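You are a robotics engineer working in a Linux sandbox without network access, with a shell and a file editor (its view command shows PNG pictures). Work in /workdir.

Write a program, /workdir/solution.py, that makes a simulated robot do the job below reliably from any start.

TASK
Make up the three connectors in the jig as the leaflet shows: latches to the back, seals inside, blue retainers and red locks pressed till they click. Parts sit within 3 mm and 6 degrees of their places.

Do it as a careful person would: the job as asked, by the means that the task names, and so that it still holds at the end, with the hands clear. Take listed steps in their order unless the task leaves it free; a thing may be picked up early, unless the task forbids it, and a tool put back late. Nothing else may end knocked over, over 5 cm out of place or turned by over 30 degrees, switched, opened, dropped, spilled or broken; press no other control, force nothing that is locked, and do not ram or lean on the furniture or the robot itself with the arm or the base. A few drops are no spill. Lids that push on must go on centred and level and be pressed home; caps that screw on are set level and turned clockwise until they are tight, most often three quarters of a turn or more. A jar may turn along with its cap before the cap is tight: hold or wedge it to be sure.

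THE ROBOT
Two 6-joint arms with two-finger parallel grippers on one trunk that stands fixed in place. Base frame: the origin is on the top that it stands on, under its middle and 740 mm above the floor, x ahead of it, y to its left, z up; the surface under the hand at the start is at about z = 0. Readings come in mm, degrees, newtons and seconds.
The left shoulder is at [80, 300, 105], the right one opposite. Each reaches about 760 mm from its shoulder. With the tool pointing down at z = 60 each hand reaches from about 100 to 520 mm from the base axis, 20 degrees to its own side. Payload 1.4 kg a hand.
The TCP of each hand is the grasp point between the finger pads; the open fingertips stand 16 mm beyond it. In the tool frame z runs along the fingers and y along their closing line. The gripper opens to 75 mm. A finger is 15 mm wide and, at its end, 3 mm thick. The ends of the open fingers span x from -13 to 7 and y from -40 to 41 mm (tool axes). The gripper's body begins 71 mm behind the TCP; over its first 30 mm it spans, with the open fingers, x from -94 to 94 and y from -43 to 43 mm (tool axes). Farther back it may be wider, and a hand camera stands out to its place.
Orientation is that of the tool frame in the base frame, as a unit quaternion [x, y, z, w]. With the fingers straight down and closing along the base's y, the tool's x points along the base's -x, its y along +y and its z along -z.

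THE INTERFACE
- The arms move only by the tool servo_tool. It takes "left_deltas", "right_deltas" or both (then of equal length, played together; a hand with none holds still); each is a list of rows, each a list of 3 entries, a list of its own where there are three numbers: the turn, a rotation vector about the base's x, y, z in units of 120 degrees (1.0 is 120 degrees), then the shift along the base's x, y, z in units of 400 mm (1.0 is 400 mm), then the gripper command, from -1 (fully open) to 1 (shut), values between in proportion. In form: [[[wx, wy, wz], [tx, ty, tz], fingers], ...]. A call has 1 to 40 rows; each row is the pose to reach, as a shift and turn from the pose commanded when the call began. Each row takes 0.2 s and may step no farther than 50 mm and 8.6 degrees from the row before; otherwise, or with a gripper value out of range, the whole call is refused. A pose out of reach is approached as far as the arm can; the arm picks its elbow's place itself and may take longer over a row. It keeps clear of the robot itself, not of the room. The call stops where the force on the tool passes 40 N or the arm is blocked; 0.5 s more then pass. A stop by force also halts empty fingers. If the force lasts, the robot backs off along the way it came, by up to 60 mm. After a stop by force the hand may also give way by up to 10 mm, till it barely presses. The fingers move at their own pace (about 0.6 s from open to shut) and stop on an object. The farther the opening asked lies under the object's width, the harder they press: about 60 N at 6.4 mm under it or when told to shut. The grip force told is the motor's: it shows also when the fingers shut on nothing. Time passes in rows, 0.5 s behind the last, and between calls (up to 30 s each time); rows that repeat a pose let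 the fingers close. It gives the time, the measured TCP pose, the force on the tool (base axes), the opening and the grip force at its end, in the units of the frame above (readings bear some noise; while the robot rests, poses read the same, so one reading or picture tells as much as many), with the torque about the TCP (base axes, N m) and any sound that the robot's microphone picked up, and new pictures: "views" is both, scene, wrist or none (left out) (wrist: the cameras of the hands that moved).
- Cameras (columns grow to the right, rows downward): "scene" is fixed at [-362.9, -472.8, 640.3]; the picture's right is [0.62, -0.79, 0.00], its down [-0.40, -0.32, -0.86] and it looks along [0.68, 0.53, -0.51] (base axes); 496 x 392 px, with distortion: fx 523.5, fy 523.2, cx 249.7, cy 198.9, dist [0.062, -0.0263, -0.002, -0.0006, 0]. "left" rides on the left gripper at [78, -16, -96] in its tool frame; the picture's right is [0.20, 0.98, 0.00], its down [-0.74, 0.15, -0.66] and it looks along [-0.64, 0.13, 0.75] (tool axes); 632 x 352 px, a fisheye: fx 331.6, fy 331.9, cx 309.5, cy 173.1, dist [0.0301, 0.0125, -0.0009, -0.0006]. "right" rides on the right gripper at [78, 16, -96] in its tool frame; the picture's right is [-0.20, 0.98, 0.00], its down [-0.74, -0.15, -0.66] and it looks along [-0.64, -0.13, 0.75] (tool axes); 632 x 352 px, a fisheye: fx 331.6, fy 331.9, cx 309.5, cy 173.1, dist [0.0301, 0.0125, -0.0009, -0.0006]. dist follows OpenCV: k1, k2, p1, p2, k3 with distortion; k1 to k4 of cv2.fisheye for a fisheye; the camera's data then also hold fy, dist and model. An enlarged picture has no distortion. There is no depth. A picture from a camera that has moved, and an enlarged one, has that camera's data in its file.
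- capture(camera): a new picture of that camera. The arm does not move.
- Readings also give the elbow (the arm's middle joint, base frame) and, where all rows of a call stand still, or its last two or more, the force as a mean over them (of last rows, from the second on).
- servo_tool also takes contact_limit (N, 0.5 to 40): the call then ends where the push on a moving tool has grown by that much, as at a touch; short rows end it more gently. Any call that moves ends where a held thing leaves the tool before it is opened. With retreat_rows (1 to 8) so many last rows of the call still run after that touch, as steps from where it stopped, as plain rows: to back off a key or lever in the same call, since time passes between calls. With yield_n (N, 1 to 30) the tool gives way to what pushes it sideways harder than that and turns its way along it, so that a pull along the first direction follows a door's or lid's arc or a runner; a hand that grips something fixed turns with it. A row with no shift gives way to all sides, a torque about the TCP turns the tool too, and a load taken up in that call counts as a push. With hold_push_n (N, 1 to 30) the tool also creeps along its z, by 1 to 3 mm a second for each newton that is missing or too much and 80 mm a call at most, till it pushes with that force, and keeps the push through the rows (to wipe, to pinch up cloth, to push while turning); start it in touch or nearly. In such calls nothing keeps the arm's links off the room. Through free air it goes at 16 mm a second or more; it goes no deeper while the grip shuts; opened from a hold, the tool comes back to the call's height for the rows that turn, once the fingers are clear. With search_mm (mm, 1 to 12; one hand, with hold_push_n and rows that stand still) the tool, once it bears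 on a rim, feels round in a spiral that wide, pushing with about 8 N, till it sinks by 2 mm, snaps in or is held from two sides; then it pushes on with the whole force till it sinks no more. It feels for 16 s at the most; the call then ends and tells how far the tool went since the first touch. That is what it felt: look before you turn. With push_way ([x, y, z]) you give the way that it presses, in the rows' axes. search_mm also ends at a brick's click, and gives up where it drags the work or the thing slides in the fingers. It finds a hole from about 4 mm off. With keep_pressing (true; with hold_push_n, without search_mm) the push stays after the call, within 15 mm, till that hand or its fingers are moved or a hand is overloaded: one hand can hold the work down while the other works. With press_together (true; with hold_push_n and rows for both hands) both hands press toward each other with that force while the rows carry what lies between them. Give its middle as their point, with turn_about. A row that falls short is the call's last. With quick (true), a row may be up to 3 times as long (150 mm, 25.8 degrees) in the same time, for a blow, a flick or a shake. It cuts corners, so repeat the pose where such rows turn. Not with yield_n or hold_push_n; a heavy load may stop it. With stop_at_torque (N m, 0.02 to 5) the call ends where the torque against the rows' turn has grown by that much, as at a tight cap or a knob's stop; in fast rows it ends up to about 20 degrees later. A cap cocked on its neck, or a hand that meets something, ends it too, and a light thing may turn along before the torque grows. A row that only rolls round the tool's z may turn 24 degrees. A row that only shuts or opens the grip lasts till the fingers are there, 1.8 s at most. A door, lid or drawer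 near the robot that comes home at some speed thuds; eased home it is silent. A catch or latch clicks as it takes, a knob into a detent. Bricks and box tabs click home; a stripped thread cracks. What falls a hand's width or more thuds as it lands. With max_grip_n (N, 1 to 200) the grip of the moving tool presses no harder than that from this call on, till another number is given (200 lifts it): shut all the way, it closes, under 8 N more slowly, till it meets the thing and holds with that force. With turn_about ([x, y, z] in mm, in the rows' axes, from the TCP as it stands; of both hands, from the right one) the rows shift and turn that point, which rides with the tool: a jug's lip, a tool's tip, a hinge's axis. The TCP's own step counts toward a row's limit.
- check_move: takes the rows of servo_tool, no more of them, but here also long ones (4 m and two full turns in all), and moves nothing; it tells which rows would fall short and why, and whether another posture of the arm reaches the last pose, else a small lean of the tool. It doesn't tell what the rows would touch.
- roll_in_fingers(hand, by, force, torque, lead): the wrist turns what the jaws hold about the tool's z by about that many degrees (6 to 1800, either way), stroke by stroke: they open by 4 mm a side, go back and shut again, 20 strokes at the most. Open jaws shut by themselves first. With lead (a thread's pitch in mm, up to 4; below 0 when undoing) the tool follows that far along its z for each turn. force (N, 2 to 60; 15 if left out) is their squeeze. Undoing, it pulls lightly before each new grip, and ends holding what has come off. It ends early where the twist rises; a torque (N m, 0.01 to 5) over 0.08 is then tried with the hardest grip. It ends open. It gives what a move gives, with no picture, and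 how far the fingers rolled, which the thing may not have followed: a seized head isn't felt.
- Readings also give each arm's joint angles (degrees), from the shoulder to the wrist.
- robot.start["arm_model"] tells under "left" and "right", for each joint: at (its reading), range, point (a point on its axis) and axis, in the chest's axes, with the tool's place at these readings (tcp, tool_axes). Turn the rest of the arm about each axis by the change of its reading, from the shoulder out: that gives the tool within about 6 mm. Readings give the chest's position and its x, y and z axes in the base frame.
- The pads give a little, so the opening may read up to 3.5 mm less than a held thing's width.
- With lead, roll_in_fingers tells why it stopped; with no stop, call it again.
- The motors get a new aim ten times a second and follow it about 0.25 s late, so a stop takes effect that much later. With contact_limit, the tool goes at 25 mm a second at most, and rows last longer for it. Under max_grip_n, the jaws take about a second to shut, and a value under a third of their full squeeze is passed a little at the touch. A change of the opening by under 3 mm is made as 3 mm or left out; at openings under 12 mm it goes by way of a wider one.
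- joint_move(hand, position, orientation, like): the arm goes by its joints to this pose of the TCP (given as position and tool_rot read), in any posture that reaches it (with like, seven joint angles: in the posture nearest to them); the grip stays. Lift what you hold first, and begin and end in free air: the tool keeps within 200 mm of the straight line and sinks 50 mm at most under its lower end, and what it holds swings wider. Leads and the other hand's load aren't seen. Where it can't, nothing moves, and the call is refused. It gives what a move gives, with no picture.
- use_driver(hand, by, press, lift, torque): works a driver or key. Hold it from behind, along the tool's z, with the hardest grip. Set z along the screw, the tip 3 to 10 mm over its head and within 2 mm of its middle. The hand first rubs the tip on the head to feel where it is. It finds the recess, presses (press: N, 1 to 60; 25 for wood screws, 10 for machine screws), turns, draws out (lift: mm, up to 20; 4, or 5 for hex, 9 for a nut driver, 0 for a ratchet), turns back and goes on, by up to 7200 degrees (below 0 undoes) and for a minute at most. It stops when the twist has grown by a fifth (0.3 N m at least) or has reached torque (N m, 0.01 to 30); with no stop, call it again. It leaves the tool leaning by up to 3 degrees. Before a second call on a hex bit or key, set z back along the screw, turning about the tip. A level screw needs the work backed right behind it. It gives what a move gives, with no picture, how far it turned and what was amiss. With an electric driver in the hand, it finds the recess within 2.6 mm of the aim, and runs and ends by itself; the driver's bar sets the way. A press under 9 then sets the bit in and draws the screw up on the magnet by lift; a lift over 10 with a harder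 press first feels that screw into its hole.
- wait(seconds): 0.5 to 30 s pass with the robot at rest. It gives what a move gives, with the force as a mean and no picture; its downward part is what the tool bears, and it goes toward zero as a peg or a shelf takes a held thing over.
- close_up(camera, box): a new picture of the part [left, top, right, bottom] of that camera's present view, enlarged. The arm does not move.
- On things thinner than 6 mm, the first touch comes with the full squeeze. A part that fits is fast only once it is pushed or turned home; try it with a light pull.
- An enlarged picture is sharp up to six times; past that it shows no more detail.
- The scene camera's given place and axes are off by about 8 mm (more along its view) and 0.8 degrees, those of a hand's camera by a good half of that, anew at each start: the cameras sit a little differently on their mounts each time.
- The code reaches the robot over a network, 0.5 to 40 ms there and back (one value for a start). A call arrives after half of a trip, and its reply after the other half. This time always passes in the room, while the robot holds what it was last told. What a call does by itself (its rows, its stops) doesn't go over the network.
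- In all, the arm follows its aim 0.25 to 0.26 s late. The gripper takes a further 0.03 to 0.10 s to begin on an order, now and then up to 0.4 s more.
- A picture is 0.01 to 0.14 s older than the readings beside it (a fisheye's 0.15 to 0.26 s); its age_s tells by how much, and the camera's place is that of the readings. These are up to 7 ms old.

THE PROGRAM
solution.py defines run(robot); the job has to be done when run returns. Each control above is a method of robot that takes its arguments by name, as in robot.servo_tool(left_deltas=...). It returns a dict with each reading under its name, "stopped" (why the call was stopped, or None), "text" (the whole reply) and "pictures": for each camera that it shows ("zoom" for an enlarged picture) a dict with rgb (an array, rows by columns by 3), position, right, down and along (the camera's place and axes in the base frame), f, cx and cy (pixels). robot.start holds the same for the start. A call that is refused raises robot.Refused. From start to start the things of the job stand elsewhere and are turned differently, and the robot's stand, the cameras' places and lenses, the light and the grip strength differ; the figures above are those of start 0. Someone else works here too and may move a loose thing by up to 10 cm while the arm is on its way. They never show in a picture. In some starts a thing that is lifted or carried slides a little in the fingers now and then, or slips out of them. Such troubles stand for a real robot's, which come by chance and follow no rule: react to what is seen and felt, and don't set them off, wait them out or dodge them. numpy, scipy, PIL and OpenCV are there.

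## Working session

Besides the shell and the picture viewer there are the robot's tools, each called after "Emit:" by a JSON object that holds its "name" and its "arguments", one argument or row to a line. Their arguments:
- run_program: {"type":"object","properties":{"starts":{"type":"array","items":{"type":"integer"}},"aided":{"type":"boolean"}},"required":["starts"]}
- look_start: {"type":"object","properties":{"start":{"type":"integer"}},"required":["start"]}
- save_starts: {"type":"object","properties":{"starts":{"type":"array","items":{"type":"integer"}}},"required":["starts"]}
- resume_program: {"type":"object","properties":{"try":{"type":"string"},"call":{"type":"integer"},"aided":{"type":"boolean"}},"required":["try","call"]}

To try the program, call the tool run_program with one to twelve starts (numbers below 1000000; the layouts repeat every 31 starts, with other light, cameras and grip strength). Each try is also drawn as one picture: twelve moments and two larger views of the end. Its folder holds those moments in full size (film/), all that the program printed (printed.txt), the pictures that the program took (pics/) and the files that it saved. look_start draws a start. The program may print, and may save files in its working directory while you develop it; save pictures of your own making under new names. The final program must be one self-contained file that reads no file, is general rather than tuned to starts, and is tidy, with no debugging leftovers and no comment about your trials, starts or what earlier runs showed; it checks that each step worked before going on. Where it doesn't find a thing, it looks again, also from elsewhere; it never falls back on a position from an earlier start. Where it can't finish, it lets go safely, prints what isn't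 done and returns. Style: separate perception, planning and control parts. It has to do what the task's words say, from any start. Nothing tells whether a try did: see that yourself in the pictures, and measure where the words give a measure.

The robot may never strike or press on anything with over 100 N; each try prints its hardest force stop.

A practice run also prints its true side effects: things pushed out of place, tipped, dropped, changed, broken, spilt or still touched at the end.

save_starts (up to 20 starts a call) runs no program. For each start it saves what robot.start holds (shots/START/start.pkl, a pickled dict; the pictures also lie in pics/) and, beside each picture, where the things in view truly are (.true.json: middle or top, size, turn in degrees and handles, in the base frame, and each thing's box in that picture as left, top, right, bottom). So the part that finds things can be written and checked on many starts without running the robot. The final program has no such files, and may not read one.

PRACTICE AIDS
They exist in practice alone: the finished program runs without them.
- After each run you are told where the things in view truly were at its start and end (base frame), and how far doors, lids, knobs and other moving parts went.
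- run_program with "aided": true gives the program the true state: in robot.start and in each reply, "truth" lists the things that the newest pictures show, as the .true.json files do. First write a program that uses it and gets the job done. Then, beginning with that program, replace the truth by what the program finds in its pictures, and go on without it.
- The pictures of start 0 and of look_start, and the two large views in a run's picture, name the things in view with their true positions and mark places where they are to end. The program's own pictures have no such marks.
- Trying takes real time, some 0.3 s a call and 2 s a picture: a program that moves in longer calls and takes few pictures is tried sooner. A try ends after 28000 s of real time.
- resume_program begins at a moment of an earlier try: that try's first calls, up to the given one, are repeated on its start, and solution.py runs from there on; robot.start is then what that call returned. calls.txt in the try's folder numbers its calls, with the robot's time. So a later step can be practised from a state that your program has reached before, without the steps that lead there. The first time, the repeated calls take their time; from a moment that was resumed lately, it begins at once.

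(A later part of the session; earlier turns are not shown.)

```bash
cd /workdir; cat dev/p3_vision.py dev/p4_find.py
```

```text
# ====================================================================================== perception

class View:
    """A picture with its camera. The frame is the camera's pose: x right, y down, z along."""

    def __init__(self, picture, frame=None, gains=1.0):
        self.rgb = np.minimum(picture["rgb"] * gains, 255).astype(np.float32)
        axes = np.array([picture["right"], picture["down"], picture["along"]], float).T
        self.frame = pose(picture["position"], Rotation.from_matrix(axes).as_matrix()) if frame is None else frame
        self.focal = np.array([picture["f"], picture.get("fy", picture["f"])])
        self.centre = np.array([picture["cx"], picture["cy"]])
        self.model, self.dist = picture.get("model"), np.array(picture.get("dist", ()), float)
        self.size = np.array(self.rgb.shape[1::-1])
        self.smooth = cv2.GaussianBlur(self.rgb, (0, 0), 0.9)
        self.blockers, self.cache = [], {}

    @property
    def eye(self):
        return self.frame[:3, 3]

    def project(self, points):
        local = apply(inverse(self.frame), np.atleast_2d(points))
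        flat = local[:, :2] / np.maximum(local[:, 2:], 1e-3)
        k = self.dist
        if self.model == "fisheye":
            angle = np.arctan2(np.linalg.norm(local[:, :2], axis=1), local[:, 2]).clip(0, 1.6)[:, None]
            flat = unit(local[:, :2]) * angle * (1 + sum(k[i] * angle ** (2 * i + 2) for i in range(4)))
        elif self.model:
            x, y = flat.T
            r2 = np.minimum(x * x + y * y, 1.5)
            gain = 1 + k[0] * r2 + k[1] * r2 ** 2 + k[4] * r2 ** 3
            flat = np.c_[x * gain + 2 * k[2] * x * y + k[3] * (r2 + 2 * x * x),
                         y * gain + 2 * k[3] * x * y + k[2] * (r2 + 2 * y * y)]
        return flat * self.focal + self.centre

    def rays(self, pixels):
        flat = (np.atleast_2d(pixels).astype(float) - self.centre) / self.focal
        if self.model:
            undo = cv2.fisheye.undistortPoints if self.model == "fisheye" else cv2.undistortPoints
            flat = undo(flat[:, None], np.eye(3), self.dist)[:, 0]
        return unit(np.c_[flat, np.ones(len(flat))]) @ self.frame[:3, :3].T

    def on_level(self, pixels, height):
        rays = self.rays(pixels)
        return self.eye + rays * ((height - self.eye[2]) / np.minimum(rays[:, 2:], -1e-3))

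    def holds(self, pixels, border=0):
        return ((pixels >= border) & (pixels <= self.size - 1 - border)).all(axis=-1)

    def scale(self, point):
        """Pixels to the millimetre at a point."""
        pixels = self.project([point, point + self.frame[:3, 0], point + self.frame[:3, 1]])
        return float(np.linalg.norm(pixels[1:] - pixels[0], axis=1).mean())

    def blocked(self, points):
        hidden = np.zeros(len(points), bool)
        for shape, frame, margin in self.blockers:
            back = inverse(frame)
            hidden |= shape.hides(apply(back, points), apply(back, self.eye), margin)
        return hidden

    def covered(self, grow, count=None):
        """The pixels that show the blockers (or the first few: the fingers come first), and so many more around them."""
        mask = sum((silhouette(self, shape, frame) for shape, frame, _ in self.blockers[:count]), np.zeros(self.size[::-1], np.uint8))
        return cv2.dilate(mask, np.ones((2 * grow + 1,) * 2, np.uint8)) > 0

    def tint(self, colour):
        """How much each pixel looks like the colour, from 0 to 1."""
        if colour not in self.cache:
            self.cache[colour] = likeness(self.smooth, colour)
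        return self.cache[colour]


def ramp(value, zero, one):
    return np.clip((value - zero) / (one - zero), 0, 1)


def likeness(rgb, colour):
    red, green, blue = np.moveaxis(np.log(rgb + 6), -1, 0)
    warm, cool, light = red - green, blue - green, rgb.max(axis=-1)
    if colour == "orange":
        share = ramp(warm, 0.15, 0.35) * ramp(cool, -0.2, -0.4)
    elif colour == "red":
        share = ramp(warm, 0.25, 0.5) * ramp(cool, -0.4, -0.2)
    elif colour == "blue":
        share = ramp(cool, 0.1, 0.22) * ramp(cool - warm, 0.2, 0.4)
    elif colour == "slate":
        share = ramp(cool, -0.06, 0.06) * ramp(cool - warm, 0.1, 0.3)
    elif colour == "green":
        share = ramp(warm, -0.08, -0.16) * ramp(cool, 0.03, -0.04)
    elif colour == "white":
        share = ramp(warm, -0.16, -0.06) * ramp(warm, 0.35, 0.22) * ramp(cool, -0.5, -0.35) * ramp(light, 55, 90)
    else:
        share = ramp(np.abs(warm), 0.2, 0.1) * ramp(light, 110, 80)
    return share.astype(np.float32)


def sample(image, pixels):
    flat = pixels.astype(np.float32).reshape(len(pixels), -1, 2)
    values = cv2.remap(image, flat, None, cv2.INTER_LINEAR, borderMode=cv2.BORDER_REPLICATE)
    return values.reshape(pixels.shape[:-1] + image.shape[2:])


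class Outline:
    """Points on the edges of a shape that a view should show, with their normals in the picture."""

    def __init__(self, view, shape, frame, step=9.0):
        eye = apply(inverse(frame), view.eye)
        spacing = step / view.scale(view.eye + view.rays(view.size / 2)[0] * length(eye - shape.middle))
        index, share = shape.samples(max(spacing, 0.5))
        local, tangent, across, shows, contour = shape.on_edges(index, share, eye)
        points = apply(frame, local)
        pixels = view.project(points)
        along = view.project(apply(frame, local + 0.1 * tangent)) - pixels
        keep = shows & view.holds(pixels, 3) & (np.linalg.norm(along, axis=1) > 0.025 * step / spacing)
        keep[keep] = ~shape.hides(local[keep], eye) & ~view.blocked(points[keep])
        self.index, self.share, self.local, self.pixels = index[keep], share[keep], local[keep], pixels[keep]
        self.along = unit(along[keep])
        normal = self.along[:, ::-1] * (1, -1)
        outward = view.project(apply(frame, self.local + 0.1 * across[keep])) - self.pixels
        self.normal = normal * np.sign((normal * outward).sum(axis=1, keepdims=True) + 1e-12)
        beyond = self.local + 0.4 * across[keep]
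        beyond += unit(beyond - eye) * 2 * length(shape.high - shape.low)
        self.rim = (contour & shape.outline[index])[keep] & ~shape.hides(beyond, eye, 0.0)
        soft = ~contour[keep] & shape.soft[self.index]
        self.weight = shape.weight[self.index] * np.where(self.rim, 1.0, np.where(soft, 0.08, 0.6))

    def __len__(self):
        return len(self.index)


def edge_candidates(view, outline, colour, reach):
    """Along each normal: where the picture has edges (offsets in pixels) and how fit each one is."""
    steps = np.arange(-reach - 4, reach + 5, dtype=float)
    line = outline.pixels[:, None] + outline.normal[:, None] * steps[None, :, None]
    profile = sum(sample(view.smooth, line + outline.along[:, None] * s) for s in (-2, 0, 2)) / 3
    slope = (profile[:, 2:] - profile[:, :-2]) / 2
    grey = slope.mean(axis=2, keepdims=True)
    strength = np.sqrt(grey[..., 0] ** 2 + 2 * ((slope - grey) ** 2).sum(axis=2))
    before, peak, after = strength[:, 2:-4], strength[:, 3:-3], strength[:, 4:-2]
    offsets = steps[4:-4] + np.clip((after - before) / (2 * (2 * peak - before - after) + 1e-6), -0.5, 0.5)
    contrast = peak / (profile[:, 4:-4].mean(axis=2) + 40)
    fitness = ((peak >= before) & (peak > after)) * ramp(contrast, 0.008, 0.05)
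    like = likeness(profile, colour)
    inside, outside = like[:, 1:-7], like[:, 7:-1]
    rim = 0.1 + 0.9 * inside * (1 - 0.6 * outside)
    return offsets, fitness * np.where(outline.rim[:, None], rim, 1.0)


class Fit:
    """A shape's pose as found in pictures; score is the share of its edges that were found."""

    def __init__(self, shape, frame, score=0.0, support=0.0):
        self.shape, self.frame, self.score, self.support = shape, frame, score, support


def refine(views, shape, start, reach=(14, 6, 3), slack=(10.0, 6.0), prior=None):
    """Move a shape till its edges lie on those of the pictures; slack is the prior's (mm, degrees)."""
    prior = start if prior is None else prior
    stiffness = 1 / np.concatenate([np.broadcast_to(s, 3) for s in slack]) ** 2
    frame, score, support = start, 0.0, 0.0
    for span in reach:
        sets = []
        for view in views:
            outline = Outline(view, shape, frame)
            if len(outline) > 5:
                sets.append((view, outline, *edge_candidates(view, outline, shape.colour, span)))
        if not sets:
            return Fit(shape, frame)
        for sigma in np.geomspace(span / 2, max(span / 6, 0.7), 5):
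            pivot = apply(frame, shape.middle)
            error = np.r_[pivot - apply(prior, shape.middle), difference(frame, prior)[1]]
            normal, pull = np.diag(stiffness), -stiffness * error
            found = support = 0.0
            for view, outline, offsets, fitness in sets:
                points = apply(frame, outline.local)
                pixels = view.project(points)
                gaps = offsets - ((pixels - outline.pixels) * outline.normal).sum(axis=1)[:, None]
                odds = fitness * np.exp(-0.5 * (gaps / sigma) ** 2)
                total = odds.sum(axis=1)
                gap = (odds * gaps).sum(axis=1) / (total + 1e-9)
                trust = 0.15 * outline.weight * total / (total + 0.15) / sigma ** 2
                rate = np.stack([((view.project(points + 0.1 * axis) - pixels) * outline.normal).sum(axis=1)
                                 for axis in np.eye(3)], axis=1) / 0.1
                jacobian = np.c_[rate, np.radians(np.cross(points - pivot, rate))]
                normal += jacobian.T @ (jacobian * trust[:, None])
                pull += jacobian.T @ (trust * gap)
                near = (fitness * np.exp(-0.5 * (gaps / 1.5) ** 2)).max(axis=1)
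                found += (outline.weight * ramp(near, 0.05, 0.3)).sum()
                support += outline.weight.sum()
            step = np.linalg.solve(normal, pull)
            frame, score = nudged(frame, step[:3], step[3:], pivot), found / support
    if shape.colour == "red":
        score -= 2 * max(overflow(view, shape, frame) for view in views)
    return Fit(shape, frame, score, support)


def overflow(view, shape, frame):
    """The share of a band round a shape that has the shape's colour too."""
    inner = cv2.dilate(silhouette(view, shape, frame), np.ones((11, 11), np.uint8))
    band = (cv2.dilate(inner, np.ones((15, 15), np.uint8)) > inner) & ~view.covered(2, 1)
    return float((view.tint(shape.colour)[band] > 0.5).mean()) if band.any() else 0.0


def silhouette(view, shape, frame, shrink=1):
    mask = np.zeros(tuple(view.size[::-1] // shrink), np.uint8)
    for corners in shape.corners:
        pixels = (view.project(apply(frame, corners)).clip(-4000, 4000) + 0.5) / shrink - 0.5
        cv2.fillConvexPoly(mask, cv2.convexHull(np.round(pixels * 8).astype(np.int32)), 1, shift=3)
    return mask


def edge_maps(view, shrink):
    """Edge strength of the reduced picture across each of eight directions."""
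    if shrink not in view.cache:
        small = cv2.resize(view.smooth, tuple(view.size // shrink), interpolation=cv2.INTER_AREA)
        small = np.log(small + 25)
        small = 2.0 * small - 1.4 * small.mean(axis=2, keepdims=True)
        dx, dy = (cv2.Sobel(small, cv2.CV_32F, *order, scale=1 / 8) for order in ((1, 0), (0, 1)))
        full = np.sqrt((dx ** 2 + dy ** 2).sum(axis=2)) + 1e-6
        maps = []
        for angle in np.arange(8) * np.pi / 8:
            part = np.linalg.norm(dx * np.cos(angle) + dy * np.sin(angle), axis=2)
            strength = (ramp(full, 0.01, 0.08) * (part / full) ** 6).astype(np.float32)
            maps.append(cv2.GaussianBlur(strength, (0, 0), 0.9))
        view.cache[shrink] = maps
    return view.cache[shrink]


def sweep(view, shape, guess, radius):
    """Slide a shape across the picture, by up to radius mm, to where edges and colour fit best."""
    middle = apply(guess, shape.middle)
    scale = view.scale(middle)
    shrink = int(np.clip(round(scale * 0.7), 1, 6))
    blockers, view.blockers = view.blockers, []
    outline = Outline(view, shape, guess, 2.5 * shrink)
    view.blockers = blockers
    if len(outline) < 10:
        return Fit(shape, guess)
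    reach = int(radius * scale / shrink) + 1
    pad = reach + 4
    key = (shape.colour, shrink, pad)
    if key not in view.cache:
        tint = cv2.resize(view.tint(shape.colour), tuple(view.size // shrink), interpolation=cv2.INTER_AREA)
        view.cache[key] = [np.pad(m, pad) for m in edge_maps(view, shrink) + [tint]]
    maps = view.cache[key]

    def window(image, pixel):
        column, row = np.round(pixel).astype(int) + pad
        return image[row - reach:row + reach + 1, column - reach:column + reach + 1]

    total = np.zeros((2 * reach + 1,) * 2, np.float32)
    bins = np.round(np.arctan2(outline.normal[:, 1], outline.normal[:, 0]) * 8 / np.pi).astype(int) % 8
    for pixel, normal, direction, weight, rim in zip((outline.pixels + 0.5) / shrink - 0.5, outline.normal, bins,
                                                     outline.weight, outline.rim):
        total += weight * window(maps[direction], pixel)
        if rim:
            total += weight * 0.5 * (window(maps[8], pixel - 2 * normal) - 0.7 * window(maps[8], pixel + 2 * normal))
    row, column = np.unravel_index(total.argmax(), total.shape)
    ray = view.rays(view.project(middle) + np.array([column - reach, row - reach]) * shrink)[0]
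    shift = view.eye + ray * length(middle - view.eye) - middle
    return Fit(shape, nudged(guess, shift), float(total.max() / (outline.weight.sum() + 5)))


def best(fits, count=1):
    return sorted(fits, key=lambda fit: -fit.score)[:count]


def find_fingers(view, opening):
    """Where the fingers truly are, in a view whose frame is the camera's given place on the hand."""
    shape = fingers_shape(opening)
    shape.middle = FINGERTIP
    rough = [sweep(view, shape, pose(unit(FINGERTIP - view.eye) * depth), 12) for depth in range(-21, 22, 3)]
    return best(refine([view], shape, fit.frame, (10, 6, 3, 3), (15, 0.6), np.eye(4)) for fit in best(rough, 3))[0]


def colour_gains(view, fingers):
    """The gains that give the fingers their known grey, and so take out a camera's colour cast."""
    inside = cv2.erode(silhouette(view, fingers.shape, fingers.frame), np.ones((9, 9), np.uint8)) > 0
    gains = np.exp((0.0, 0.0, -0.07) - np.median(np.log(view.smooth + 6)[inside] - np.log(view.smooth[inside][:, 1:2] + 6), axis=0))
    return gains / gains.min()


def blobs(view, colour, height, areas, hidden=None):
    """The places, on a level, of the patches of a colour whose area (square mm) is in a range."""
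    mask = view.tint(colour) > 0.5
    if hidden is not None:
        mask &= ~hidden
    count, _, stats, centres = cv2.connectedComponentsWithStats(mask.astype(np.uint8))
    places = []
    for label in range(1, count):
        if stats[label, cv2.CC_STAT_AREA] >= 12 and view.rays(centres[label])[0, 2] < -0.25:
            place = view.on_level(centres[label], height)[0]
            if areas[0] < stats[label, cv2.CC_STAT_AREA] / view.scale(place) ** 2 < areas[1]:
                places.append(place)
    return places


def find_jig(view):
    """The jig in a wide view, from pairs of patches that lie as far apart as two of its nests."""
    rough = []
    for a, b in permutations(blobs(view, "slate", PLATE_TOP + NEST_RIM, (400, 3500))[:12], 2):
        for first, second in combinations(NESTS, 2):
            stretch = (second - first) / length(b - a)
            if abs(stretch - 1) < 0.2:
                rot = turn(Z, heading(b - a))
                origin = view.eye + (a - view.eye) * stretch - rot @ (first, 0, NEST_RIM - 3)
                rough.append(sweep(view, JIG, pose(origin, rot), 10))
    fits = [refine([view], JIG, fit.frame, (12, 8, 5, 3, 3), (30, 6)) for fit in best(rough, 4)]
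    return best(fits + [Fit(JIG, np.eye(4))])[0]


def track(view, shape, guess, radius, slack, depths=(0,), yaws=(0,)):
    """Find a shape near a guessed pose. Depths and yaws are further guesses to start from."""
    middle = apply(guess, shape.middle)
    rough = [sweep(view, shape, nudged(guess, unit(middle - view.eye) * depth, Z * yaw, middle), radius)
             for depth in depths for yaw in yaws]
    starts = [fit.frame for fit in best(rough, 3)] + [guess]
    return best(refine([view], shape, start, (12, 6, 3, 3), slack, guess) for start in starts)[0]


def table_map(views, points):
    """For each point on the table: 1 if a view shows bare table there, -1 if all show else, 0 if none sees it."""
    bare, seen = np.zeros(points.shape[:2], bool), np.zeros(points.shape[:2], bool)
    for view in views:
        pixels = view.project(points.reshape(-1, 3)).reshape(*points.shape[:2], 2)
        shown = view.holds(pixels) & (sample(view.covered(4).astype(np.float32), pixels) == 0) & (pixels[..., 1] < 0.84 * view.size[1])
        bare |= shown & (sample(view.tint("green"), pixels) > 0.5)
        seen |= shown
    return (2.0 * bare - seen).astype(np.float32)


def find_leaflet(views, jig, cell=3.0):
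    """The leaflet behind the jig: a straight edge of its width, with bare table before and beside it."""
    template = np.zeros((int(90 / cell), int(450 / cell)), np.float32)
    front, side = int(12 / cell), int(15 / cell)
    template[:front] = 1.0
    template[front:3 * front, :side] = template[front:3 * front, -side:] = 4.0
    template[front:, side:-side] = -0.4
    template[front:2 * front, side:-side] = -1.0
    xs, ys = np.meshgrid(np.arange(-450, 450, cell), np.arange(40, 480, cell))
    grid = np.stack([xs, ys, 0 * xs], axis=-1)
    level = pose((*jig[:2, 3], 0), jig[:3, :3])
    wide = np.stack(np.meshgrid(np.arange(-660, 660, cell), np.arange(-660, 660, cell), [0.0]), axis=-1)[:, :, 0]
    chart, fits = table_map(views, apply(level, wide)), []
    for yaw in np.arange(-45, 45.1, 1.0):
        turned = sample(chart, (grid @ turn(Z, yaw).T + 660)[..., :2] / cell)
        scores = cv2.matchTemplate(turned, template, cv2.TM_CCORR) / np.abs(template).sum()
        row, column = np.unravel_index(scores.argmax(), scores.shape)
        foot = grid[row + front, column + template.shape[1] // 2]
        fits.append(Fit(LEAFLET, level @ pose(rot=turn(Z, yaw)) @ pose(foot, turn(X, -LEAFLET_LEAN)), scores.max()))
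    return best(fits)[0]


def find_walls(views, jig, bases, cell=6.0):
    """Blocks, in the jig's frame, beyond the table's back and its ends: walls may stand there."""
    steps = np.arange(-720, 720, cell)
    grid = np.stack(np.meshgrid(steps, steps, [-PLATE_TOP]), axis=-1)[:, :, 0]
    bare = grid[cv2.erode((table_map(views, apply(jig, grid)) > 0).astype(np.uint8), np.ones((5, 5), np.uint8)) > 0]
    walls = []
    for way in (-X, X, Y):
        edge = np.percentile(bare @ way, 99.7)
        if edge < 690 and edge > (apply(inverse(jig), bases) @ way).max() + 300:
            walls.append(way * (edge + 1000) + np.array([[-1000.0], [1000.0]]))
    return walls


def resting(shape, rot, place, floor=0.0):
    """The pose of a shape that touches a level, turned so, with its middle over a place."""
    frame = pose(rot=rot)
    return pose((*(place - apply(frame, shape.middle))[:2], floor - apply(frame, shape.points)[:, 2].min()), rot)


def lies_flat(shape, frame):
    return frame[2, :3] @ upward(frame) > 0.995 and apply(frame, shape.points)[:, 2].min() < 3.0


def identify(view, kind, place, sizes, floor=0.0, leaning=False):
    """The part of a kind that lies about a place, on a level: on its usual face, or else in any attitude."""
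    usual = turn(X, 90 if kind == "lock" else 0)
    attitudes = [usual]
    if leaning:
        attitudes = [turn(turn(Z, way) @ X, tilt) @ usual for tilt in (15, 35) for way in range(0, 360, 45)]
        attitudes += [turn(axis, angle) @ usual for axis, angle in ((X, 0), (X, 90), (X, -90), (X, 180), (Y, 90), (Y, -90))]
    fits = []
    for shape in (SHAPES[kind][size] for size in sizes):
        rough = [sweep(view, shape, resting(shape, turn(Z, yaw) @ rot, place, floor), 22)
                 for rot in attitudes for yaw in range(0, 180 if kind in ("seal", "retainer") and not leaning else 360, 15 if leaning else 10)]
        for fit in best(rough, 8 if leaning else 3):
            prior = resting(shape, fit.frame[:3, :3], apply(fit.frame, shape.middle), floor)
            slack = ((10, 10, 5), 10) if leaning else ((10, 10, 1.5), (1, 1, 10))
            fits.append(refine([view], shape, fit.frame, (10, 6, 4, 3), slack, prior))
    return best(fits)[0]


def convincing(fit, leniency=0.0):
    return fit.score > (0.72 if fit.shape.colour == "white" else 0.85) - leniency and fit.support > 25


def bare_spots(views, jig, cell=5.0):
    """Places about the jig where the views show nothing but table within 40 mm."""
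    xs, ys = np.meshgrid(np.arange(-400, 400, cell), np.arange(-250, 150, cell))
    grid = apply(pose((*jig[:2, 3], 0), jig[:3, :3]), np.stack([xs, ys, 0 * xs], axis=-1))
    bare = cv2.distanceTransform(np.pad(table_map(views, grid) > 0, 1).astype(np.uint8), cv2.DIST_L2, 5)[1:-1, 1:-1]
    return list(grid[::6, ::6][bare[::6, ::6] * cell > 40])
```

```bash
cd /workdir; cat dev/p2_kin.py dev/p5_plan.py
```

```text
# ======================================================================================== planning

class Chain:
    """The six turning joints of one arm."""
    JOINTS = [0, 1, 3, 4, 5, 6]

    def __init__(self, start, hand):
        model = start["arm_model"][hand]
        chest = pose(start["chest position"], np.array(start["chest axes"]).T)
        self.home = np.array(model["at"])[self.JOINTS]
        self.limits = np.array(model["range"])[self.JOINTS]
        self.points = apply(chest, np.array(model["point"])[self.JOINTS])
        self.axes = unit(np.array(model["axis"])[self.JOINTS] @ chest[:3, :3].T)
        self.tool = chest @ pose(model["tcp"], Rotation.from_matrix(np.array(model["tool_axes"]).T).as_matrix())
        self.mirror = -np.sign(self.axes[0, 2])
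        self.cross = np.cross(np.eye(3)[None], self.axes[:, None])

    def links(self, joints):
        """How each link has moved from its place at the start."""
        angles = np.radians(joints - self.home)[:, None, None]
        rots = np.eye(3) + np.sin(angles) * self.cross + (1 - np.cos(angles)) * self.cross @ self.cross
        frames, frame = [], np.eye(4)
        for rot, point in zip(rots, self.points):
            frame = frame @ pose(point - rot @ point, rot)
            frames.append(frame)
        return np.array(frames)

    def forward(self, joints):
        return self.links(joints)[-1] @ self.tool

    def jacobian(self, joints):
        """The tool's pose, and its shift and turn for a degree of each joint."""
        links = self.links(joints)
        tool = links[-1] @ self.tool
        axes = np.einsum("jab,jb->ja", links[:, :3, :3], self.axes)
        points = np.einsum("jab,jb->ja", links[:, :3, :3], self.points) + links[:, :3, 3]
        return tool, np.c_[np.radians(np.cross(axes, tool[:3, 3] - points)), axes].T

    def solve(self, goal, seed):
        """The joints near the seed that reach the goal, or None."""
        joints, gain = np.array(seed, float), np.array([1, 1, 1, 4, 4, 4.0])
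        for _ in range(30):
            tool, jacobian = self.jacobian(joints)
            error = np.concatenate(difference(goal, tool)) * gain
            if length(error) < 0.01:
                return joints
            jacobian = jacobian * gain[:, None]
            step = np.linalg.solve(jacobian.T @ jacobian + 0.02 * np.eye(6), jacobian.T @ error)
            joints += step * min(1.0, 25 / np.abs(step).max())
        return None


class ArmModel:
    """An arm as it truly is: its chain, its stand, the offsets of its joint readings and its camera's mount."""

    def __init__(self, start, hand):
        self.chain = Chain(start, hand)
        self.base = self.chain.points[0]
        self.given_mount = inverse(read_tool(start, hand)) @ View(start["pictures"][hand]).frame
        self.mount = self.camera_on_hand = self.given_mount
        self.offsets, self.stand = np.zeros(6), np.eye(4)

    def camera(self, joints):
        return self.stand @ self.chain.forward(joints + self.offsets) @ self.mount

    def hand(self, joints):
        return self.camera(joints) @ inverse(self.camera_on_hand)

    def solve(self, hand, seed=None, margin=4.0):
        """The joint readings that put the fingers at a pose, at least a margin within their limits."""
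        tool = inverse(self.stand) @ hand @ self.camera_on_hand @ inverse(self.mount)
        wrist = apply(tool, WRIST) - self.base
        if np.hypot(*wrist[:2]) < 60 or length(wrist) > 610:
            return None
        if seed is None:
            roll = wrap(heading(tool[:3, 1]) - 90 - heading(wrist))
            seed = np.array([-heading(wrist) * self.chain.mirror, 20, 110, 50, 90, roll * self.chain.mirror])
        joints = self.chain.solve(tool, seed + self.offsets)
        if joints is None:
            return None
        joints = wrap(joints - self.offsets)
        return joints if self.freedom(joints) >= margin else None

    def freedom(self, joints):
        return float(np.minimum(joints - self.chain.limits[:, 0], self.chain.limits[:, 1] - joints).min())

    def balls(self, joints, opening, load=()):
        """Balls (x, y, z, radius) that cover the hand, the points of its load and the links from the elbow on."""
        links = self.stand @ self.chain.links(joints + self.offsets)
        hand = links[-1] @ self.chain.tool @ self.mount @ inverse(self.camera_on_hand)
        points = np.einsum("jab,jb->ja", links[:, :3, :3], self.chain.points) + links[:, :3, 3]
        limb = np.vstack([np.linspace(points[2], points[3], 6), points[4:], apply(hand, WRIST * (1, 1, 0.7))])
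        local = np.vstack([hand_balls(round(opening)), *(np.r_[point, 0.0] for point in load)])
        return np.vstack([np.c_[apply(hand, local[:, :3]), local[:, 3]], np.c_[limb, np.full(len(limb), 46.0)]])


def read_tool(reply, hand):
    return pose(reply[hand + "_position"], Rotation.from_quat(reply[hand + "_tool_rot"]).as_matrix())


def calibrate(model, sightings, jig, fixed):
    """Fit the joint offsets, the mount and the stand to sightings (joints, the jig in the camera's frame).

    Returns the jig's pose, which is fitted too unless it is fixed, and each sighting's misfit in mm.
    """
    def unpack(values):
        model.offsets = values[:6]
        model.mount = nudged(model.camera_on_hand, values[6:9], values[9:12], FINGERTIP)
        model.stand = nudged(np.eye(4), values[12:15], (*values[15:17], 0), model.base)
        return pose((*(jig[:2, 3] + values[17:19]), PLATE_TOP), turn(Z, heading(jig[:3, 0]) + values[19]))

    def misfits(frame):
        return np.array([np.concatenate(difference(model.camera(joints) @ seen, frame)) * (1, 1, 1, 2.5, 2.5, 2.5)
                         for joints, seen in sightings])

    spread = np.r_[1.0, 1.0, 1.0, 3.0, 3.0, 5.0, np.full(3, 1.5), np.full(3, 0.6), 3.0, 3.0, 2.0, 0.6, 0.6,
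                   np.array([40, 40, 10]) * (0.005 if fixed else 1)]
    result = least_squares(lambda values: np.r_[misfits(unpack(values)).ravel() / 0.6, values / spread],
                           np.zeros(20), loss="soft_l1", f_scale=2.0)
    frame = unpack(result.x)
    return jig if fixed else frame, np.linalg.norm(misfits(frame), axis=1)


@lru_cache(maxsize=None)
def hand_balls(opening):
    """Balls on the fingers, the gripper's body and the camera, in the hand's frame."""
    balls = []
    for z in (15, 12, 9, 6, 2, -3, -9, -16, -25, -36, -48, -58):
        far = np.interp(-z, (-15, -2, 36, 54, 62), (-5, -16, -42, -75, -105))
        thick, radius = np.interp(-z, (-15, 11, 62), (2.5, 7.3, 29)), 1.0 + (15 - z) * 0.07
        for x in np.linspace(far + 0.5, 6.5, 2 + int((7 - far) / (3 + 2 * radius))):
            balls += [(x, side * (opening / 2 + y), z, radius) for side in (-1, 1) for y in (1.0, thick - 0.5)]
    balls += [(x, y, -82, 17) for x in range(-90, 1, 18) for y in (-32, -11, 11, 32)]
    balls += [(x, y, -100, 27) for x in (25, 55, 80) for y in (-20, 20)]
    return np.array(balls)


class Obstacles:
    """The table top and a set of boxes."""

    def __init__(self, placed, balls):
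        boxes = [(frame @ pose((low + high) / 2), (high - low) / 2) for blocks, frame in placed for low, high in blocks]
        boxes += [(pose(ball[:3]), np.full(3, 0.85 * ball[3])) for ball in balls]
        self.centres = np.array([frame[:3, 3] for frame, _ in boxes])
        self.rots = np.array([frame[:3, :3] for frame, _ in boxes])
        self.halves = np.array([half for _, half in boxes])

    def distances(self, points, which=slice(None)):
        beyond = np.abs((points[None] - self.centres[which, None]) @ self.rots[which]) - self.halves[which, None]
        return np.linalg.norm(np.maximum(beyond, 0), axis=2) + np.minimum(beyond.max(axis=2), 0)

    def clearance(self, balls, table=True):
        """The smallest gap that the balls leave, up to 30 mm."""
        near = self.distances(balls[::8, :3]).min(axis=1) < 130
        gaps = self.distances(balls[:, :3], near) - balls[:, 3]
        return float(min(gaps.min(initial=30.0), (balls[:, 2] - balls[:, 3]).min() if table else 30.0))


def joint_line(start, goal, step=2.0):
    return list(np.linspace(start, goal, 2 + int(np.abs(goal - start).max() / step)))


def folded(swing):
    """The joints of a posture with the hand high up and near its own base."""
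    return np.array([swing, -18.0, 113.0, 83.0, 90.0, 0.0])


LOOKOUTS = {"sideways": (-18, 113, 83, 90, -70), "backways": (-18, 113, 83, 90, 70),
            "ahead": (-12, 95, 83, 90, 0), "far": (12, 72, 83, 90, 0)}      # the joints after the first


def routes(start, goal, clearance, rng, margin=14.0):
    """Yield lists of postures from start to goal between which the arm stays clear."""
    margins = [min(margin, clearance(end) - 1.0) for end in (start, goal)]

    def free(joints):
        needs = [least + 0.3 * np.abs(joints - end).max() for least, end in zip(margins, (start, goal))]
        return clearance(joints) >= min(margin, *needs)

    def drawn_in(joints, share):
        return joints + share * (folded(joints[0]) - joints) * (1, 1, 1, 1, 1, 0)

    for attempt in range(200):
        shares = [(0, 0.2, 0.5, 1)[attempt]] * 2 if attempt < 4 else rng.uniform(0.1, 1, 2)
        vias = [drawn_in(end, share) for end, share in zip((start, goal), shares)]
        if attempt >= 4:
            cruise = rng.uniform((0, -22, -15, -25, -10, -110), (0, 10, 22, 3, 10, 110))
            vias[1:1] = [folded(end[0] + rng.uniform(-25, 25)) + cruise for end in (start, goal)]
        route = [start, *vias, goal]
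        if all(map(free, vias)) and all(free(joints) for a, b in zip(route, route[1:]) for joints in joint_line(a, b, 2.5)):
            yield route[1:]


def viewpoints(model, target, distances, clearance, rng, count, margin):
    """Random clear postures from which the camera sees a point beyond the fingertips."""
    postures = []
    for _ in range(60 * count):
        rot = turn(rng.normal(0, 14, 3) * (1, 1, 0), 1.0) @ turn(Z, rng.uniform(0, 360)) @ DOWN
        sight = model.camera_on_hand[:3, :3] @ unit(np.array([rng.uniform(-0.15, 0.15), -0.27, 1.0]))
        origin = target - rot @ (model.camera_on_hand[:3, 3] + sight * rng.uniform(*distances))
        joints = model.solve(pose(origin, rot))
        if joints is not None and clearance(joints) >= margin:
            postures.append(joints)
            if len(postures) == count:
                break
    return postures


class Scene:
    """What is known of the work place. A part is named by its kind and size."""

    def __init__(self, bases):
        self.fixed = [(ROBOT_STAND, np.eye(4))] + [(ARM_FOOT, pose((*base[:2], 0))) for base in bases]
        self.bases, self.jig, self.leaflet = bases, None, None
        self.parts, self.seated, self.spots = {}, set(), []

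    def enter(self, part, frame):
        """Note a loose part. One that was taken for it before is then of another size."""
        shape = shape_of(part)
        for other in [other for other in self.parts if other[0] == part[0] and other not in self.seated]:
            if length(apply(self.parts[other], shape_of(other).middle) - apply(frame, shape.middle)) < 9:
                del self.parts[other]
        spare = [(part[0], size) for size in range(3) if (part[0], size) not in self.parts]
        if part in self.parts and spare:
            self.parts[min(spare, key=lambda other: abs(other[1] - part[1]))] = self.parts[part]
        self.parts[part] = frame

    def things(self, skip=None):
        fixtures = [(shape, frame) for shape, frame in ((JIG, self.jig), (LEAFLET, self.leaflet)) if frame is not None]
        return fixtures + [(shape_of(part), frame) for part, frame in self.parts.items() if part != skip]

    def obstacles(self, balls, skip=None):
        return Obstacles(self.fixed + [(shape.blocks, frame) for shape, frame in self.things(skip)], balls)

    def landing(self, eye, place):
        """Where a part would be that lies on the first thing in the line of sight to a place."""
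        points = np.linspace(place + (eye - place) * (75 - place[2]) / (eye[2] - place[2]), place, 36)
        things = Obstacles([(shape.blocks, frame) for shape, frame in self.things()], ())
        near = things.distances(points).min(axis=0) < min(place[2], 12) - 1
        return points[near.argmax()] if near.any() else place

    def receiver(self, part):
        """The shape and pose of what takes a part."""
        housing = ("housing", part[1])
        return (JIG, self.jig) if part == housing else (shape_of(housing), self.parts[housing])

    def seat(self, part):
        return self.receiver(part)[1] @ seat_in_receiver(part)


class Grasp:
    """The hand's pose in a part's frame, the width between the fingers there, and what speaks against it."""

    def __init__(self, rot, on_part, on_hand, width, cost, spare=14):
        self.frame = pose(on_part - rot @ on_hand, rot)
        self.width, self.opening, self.cost = width, width + spare, cost + 1.5 * (14 - spare)


def tumbles_needed(kind, up):
    """How many quarter turns a part is from an attitude in which it can be taken to be put in."""
    return int(up[2] < 1 and up[1] == 0) if kind == "lock" else 1 - int(up[2])


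def grasps(part, frame, to_insert):
    """The ways to take a part that lies at a pose, either to insert it or only to move it."""
    kind, shape, up, found = part[0], shape_of(part), upward(frame), []
    if to_insert and tumbles_needed(kind, up):
        return found
    for closing, spare in product((X, -X, Y, -Y, Z, -Z), (14, 8)):
        if closing @ up:
            continue
        rot, width = np.array([np.cross(up, closing), closing, -up]).T, (shape.high - shape.low) @ np.abs(closing)
        point = CORES[kind] + closing * ((shape.middle - CORES[kind]) @ closing)
        point = point - up * min(4.0, point @ up - (shape.points @ up).min() - 2.5)
        cost = 0 if closing[0] else 10
        if not to_insert:
            found += [Grasp(rot @ turn(Y, tilt), point, (0.5 - np.sign(tilt) * 4.5, 0, 16), width, cost + abs(tilt), spare)
                      for tilt in (0, 10, -10, 20, -20, 33, -33)]
        elif kind == "lock" and rot[2, 0] < 0:
            found += [Grasp(rot @ turn(Y, tilt), LOCK_HEAD, (-1.5, 0, 13.2), width, 28 - tilt, spare) for tilt in (28, 20)]
        elif closing[0] and up[2] or kind == "housing":
            point[2] = {"housing": 22.0, "seal": 5.2, "retainer": PLUG + 1.5, "lock": LOCK_HEAD[2] - 3}[kind]
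            found.append(Grasp(rot, point, (0.5, 0, 16), width, cost, spare))
    return found


def next_attitudes(part, frame, grasp):
    """The attitudes in which a part may be let go from a grasp: level, or tipped toward a better face."""
    level, needed = levelled(frame[:3, :3]), tumbles_needed(part[0], upward(frame))
    if not needed:
        return [level]
    tilt = np.sign(grasp.frame[:3, 0] @ upward(frame))
    turned = [level @ turn(grasp.frame[:3, 1], -tilt * angle) for angle in ((90, 82) if part[0] == "housing" else (90, 75, 62))]
    up = upward(turned[0])
    return turned if (up[1] != 0 if part[0] == "lock" else tumbles_needed(part[0], up) < needed) else []


def twins(part):
    """The turns of a part that make no difference to it."""
    return [np.eye(4)] if part[0] == "housing" else [np.eye(4), pose(rot=turn(Z, 180))]


class Access:
    """Judges poses of one hand. permits tells whether the robot would take the arm through some postures."""

    def __init__(self, model, obstacles, permits):
        self.model, self.obstacles, self.permits = model, obstacles, permits

    def discomfort(self, hand, opening, lift=LIFT):
        """How awkward it is to come straight down to a pose of the hand; infinite where that can't be done."""
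        joints, cost = None, 0.0
        for height, least in ((0, 0.0), (lift / 3, 0.5), (lift, 3.0)):
            joints = self.model.solve(nudged(hand, height * Z), joints, margin=2.5)
            if joints is None:
                return np.inf
            balls = self.model.balls(joints, opening)
            gap = self.obstacles.clearance(balls, table=False)
            if gap < least or (balls[:, 2] - balls[:, 3] * np.where(balls[:, 3] > 3, 1.2, -1)).min() < 0:
                return np.inf
            cost = max(cost, 4 * max(0, 3 - gap) + 1.5 * max(0, 12 - self.model.freedom(joints)))
        inward = (self.model.base - hand[:3, 3]) * (1, 1, 0)
        if near_body(hand[:3, 3], [self.model.base]):
            way = [self.model.solve(nudged(hand, height * Z + 3 * unit(inward)), joints, 0) for height in (lift, lift / 2, -2)]
            if any(joints is None for joints in way) or not self.permits(way, opening):
                return np.inf
        return cost + 0.1 * max(0, length(inward) - 350) + 0.1 * max(0, 210 - length(inward))


def near_body(point, bases):
    return length(point[:2]) < 190 or min(length((point - base)[:2]) for base in bases) < 215


def cheapest(plans):
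    """Of plans that each begin with their cost: the rest of the best one, or None."""
    plans = [plan for plan in plans if np.isfinite(plan[0])]
    return min(plans, key=lambda plan: plan[0])[1:] if plans else None


def plan_fetch(scene, part, accesses, shunned):
    """Choose the arm and the grasp for a part, and where to set it down first if it can't go straight in.

    accesses are by arm; shunned counts the failures so far by (arm, index of the grasp).
    """
    frame, seat, shape, known = scene.parts[part], scene.seat(part), shape_of(part), {}

    def at(name, place, grasp):
        key = name, grasp.opening, tuple((place @ grasp.frame).round(1).ravel())
        if key not in known:
            known[key] = accesses[name].discomfort(place @ grasp.frame, grasp.opening)
        return known[key]

    def ways_in(place):
        for name, (index, grasp) in product(accesses, enumerate(grasps(part, place, True))):
            upright = grasps(part, seat, True)[0] if part[0] == "lock" else grasp
            cost = min(at(name, nudged(seat, 12 * Z) @ twin, upright) for twin in twins(part))
            if np.isfinite(cost):
                yield cost + grasp.cost + at(name, place, grasp), name, index, grasp

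    def onward(place):
        if tumbles_needed(part[0], upward(place)):
            return 0
        return min([60] + [way[0] for way in ways_in(resting(shape, levelled(place[:3, :3]), apply(place, shape.middle)))])

    def detour(spot):
        return 30 + 0.03 * (length(spot - frame[:3, 3]) + length(spot - seat[:3, 3]))

    def least():
        return min((plan[0] for plan in plans), default=np.inf)

    plans, lifts = [(cost + 25 * shunned[name, index], name, index, grasp, None) for cost, name, index, grasp in ways_in(frame)], []
    for name, (index, grasp) in product(accesses, enumerate(grasps(part, frame, False), 100)) if least() > 30 else ():
        attitudes = next_attitudes(part, frame, grasp)
        if attitudes and (len(attitudes) == 1 or abs(grasp.frame[:3, 0] @ upward(frame)) > 0.3):
            bonus = 0 if len(attitudes) == 1 else 100 * abs(grasp.frame[:3, 0] @ upward(frame))
            lifts.append((at(name, frame, grasp) + grasp.cost - bonus + 25 * shunned[name, index], name, index, grasp, attitudes))
    lifts = sorted((lift for lift in lifts if np.isfinite(lift[0])), key=lambda lift: lift[0])[:6]
    for spot in sorted(free_spots(scene, accesses[lifts[0][1]]), key=detour) if lifts else ():
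        if least() < detour(spot) + lifts[0][0] + 20:
            break
        for (cost, name, index, grasp, attitudes), yaw in product(lifts, range(0, 360, 30)):
            for shortfall, rot in enumerate(attitudes):
                place = clear_of_table(resting(shape, turn(Z, yaw) @ rot, spot), grasp.frame)
                total = cost + detour(spot) + 5 * shortfall
                if total < least() and total + at(name, place, grasp) < least():
                    plans.append((total + at(name, place, grasp) + 2 * onward(place), name, index, grasp, place))
    return cheapest(plans)


def free_spots(scene, access):
    return [spot for spot in scene.spots
            if access.obstacles.distances(spot[None] + 10 * Z).min() > 45 and not near_body(spot, scene.bases)]


def clear_of_table(place, hand_on_part):
    """A held part's pose, raised as far as the fingertips need."""
    return nudged(place, max(0, 1.5 - apply(place @ hand_on_part, TIP_CORNERS)[:, 2].min()) * Z)


def lock_angle(held):
    """By how much a held lock's tongue points away from the fingers' line, toward the camera."""
    return float(np.degrees(np.arctan2(-held[0, 2], -held[2, 2])))


def swung(held, angle):
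    """A lock's pose in the hand once it is swung to an angle. Its head creeps between the pads meanwhile."""
    change = angle - lock_angle(held)
    return nudged(held, 0.07 * change * X, change * Y, apply(held, LOCK_HEAD))


def swing_pose(edge, held, tilt, gap=0.0):
    """The hand's pose, tilted so, that has a held lock's tongue at an edge, whose y points away from the plate."""
    rot = turn(X, tilt) @ turn(Z, 90) @ DOWN
    return edge @ pose(np.array([0, gap + 1.75, -7.5]) - rot @ held[:3, 3], rot)


def plan_swing(scene, part, held, access, opening):
    """Choose where on the edge of the jig's plate a lock is swung, and the hand's tilt at the outset."""
    angle, plans = lock_angle(held), []
    loose = [apply(frame, shape_of(other).middle) for other, frame in scene.parts.items() if other not in scene.seated | {part}]
    for x, (y, yaw) in product(np.linspace(-105, 115, 12), ((PLATE_BACK, 0), (PLATE_FRONT, 180))):
        edge = scene.jig @ pose((x, y, 0), turn(Z, yaw))
        crowding = sum(max(0, 50 - length(middle - apply(edge, 12 * Y))) for middle in loose)
        cost = crowding + 0.02 * abs(x - NESTS[part[1]]) + access.discomfort(swing_pose(edge, swung(held, 0), 0, -2), opening, 25)
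        for tilt in {float(np.clip(angle - lean, 0, 25)) for lean in (37, 50, 90)} if np.isfinite(cost) else ():
            outset = access.discomfort(swing_pose(edge, held, tilt, 4), opening, 25)
            plans.append((cost + outset - 0.4 * tilt, edge, tilt))
    return cheapest(plans)


def plan_parking(scene, part, held, hand, access, opening):
    """A free place on the table for a held part, on the face that is nearest to being down."""
    shape, rot, plans = shape_of(part), levelled((hand @ held)[:3, :3]), []
    for spot in sorted(free_spots(scene, access), key=lambda spot: length(spot - hand[:3, 3])):
        for yaw in range(-180, 180, 30) if len(plans) < 40 else ():
            place = clear_of_table(resting(shape, turn(Z, yaw) @ rot, spot), inverse(held))
            cost = access.discomfort(place @ inverse(held), opening + 12) + 0.05 * (length(spot - hand[:3, 3]) + abs(yaw))
            plans += [(cost, place)] if np.isfinite(cost) else []
    return cheapest(plans)
```

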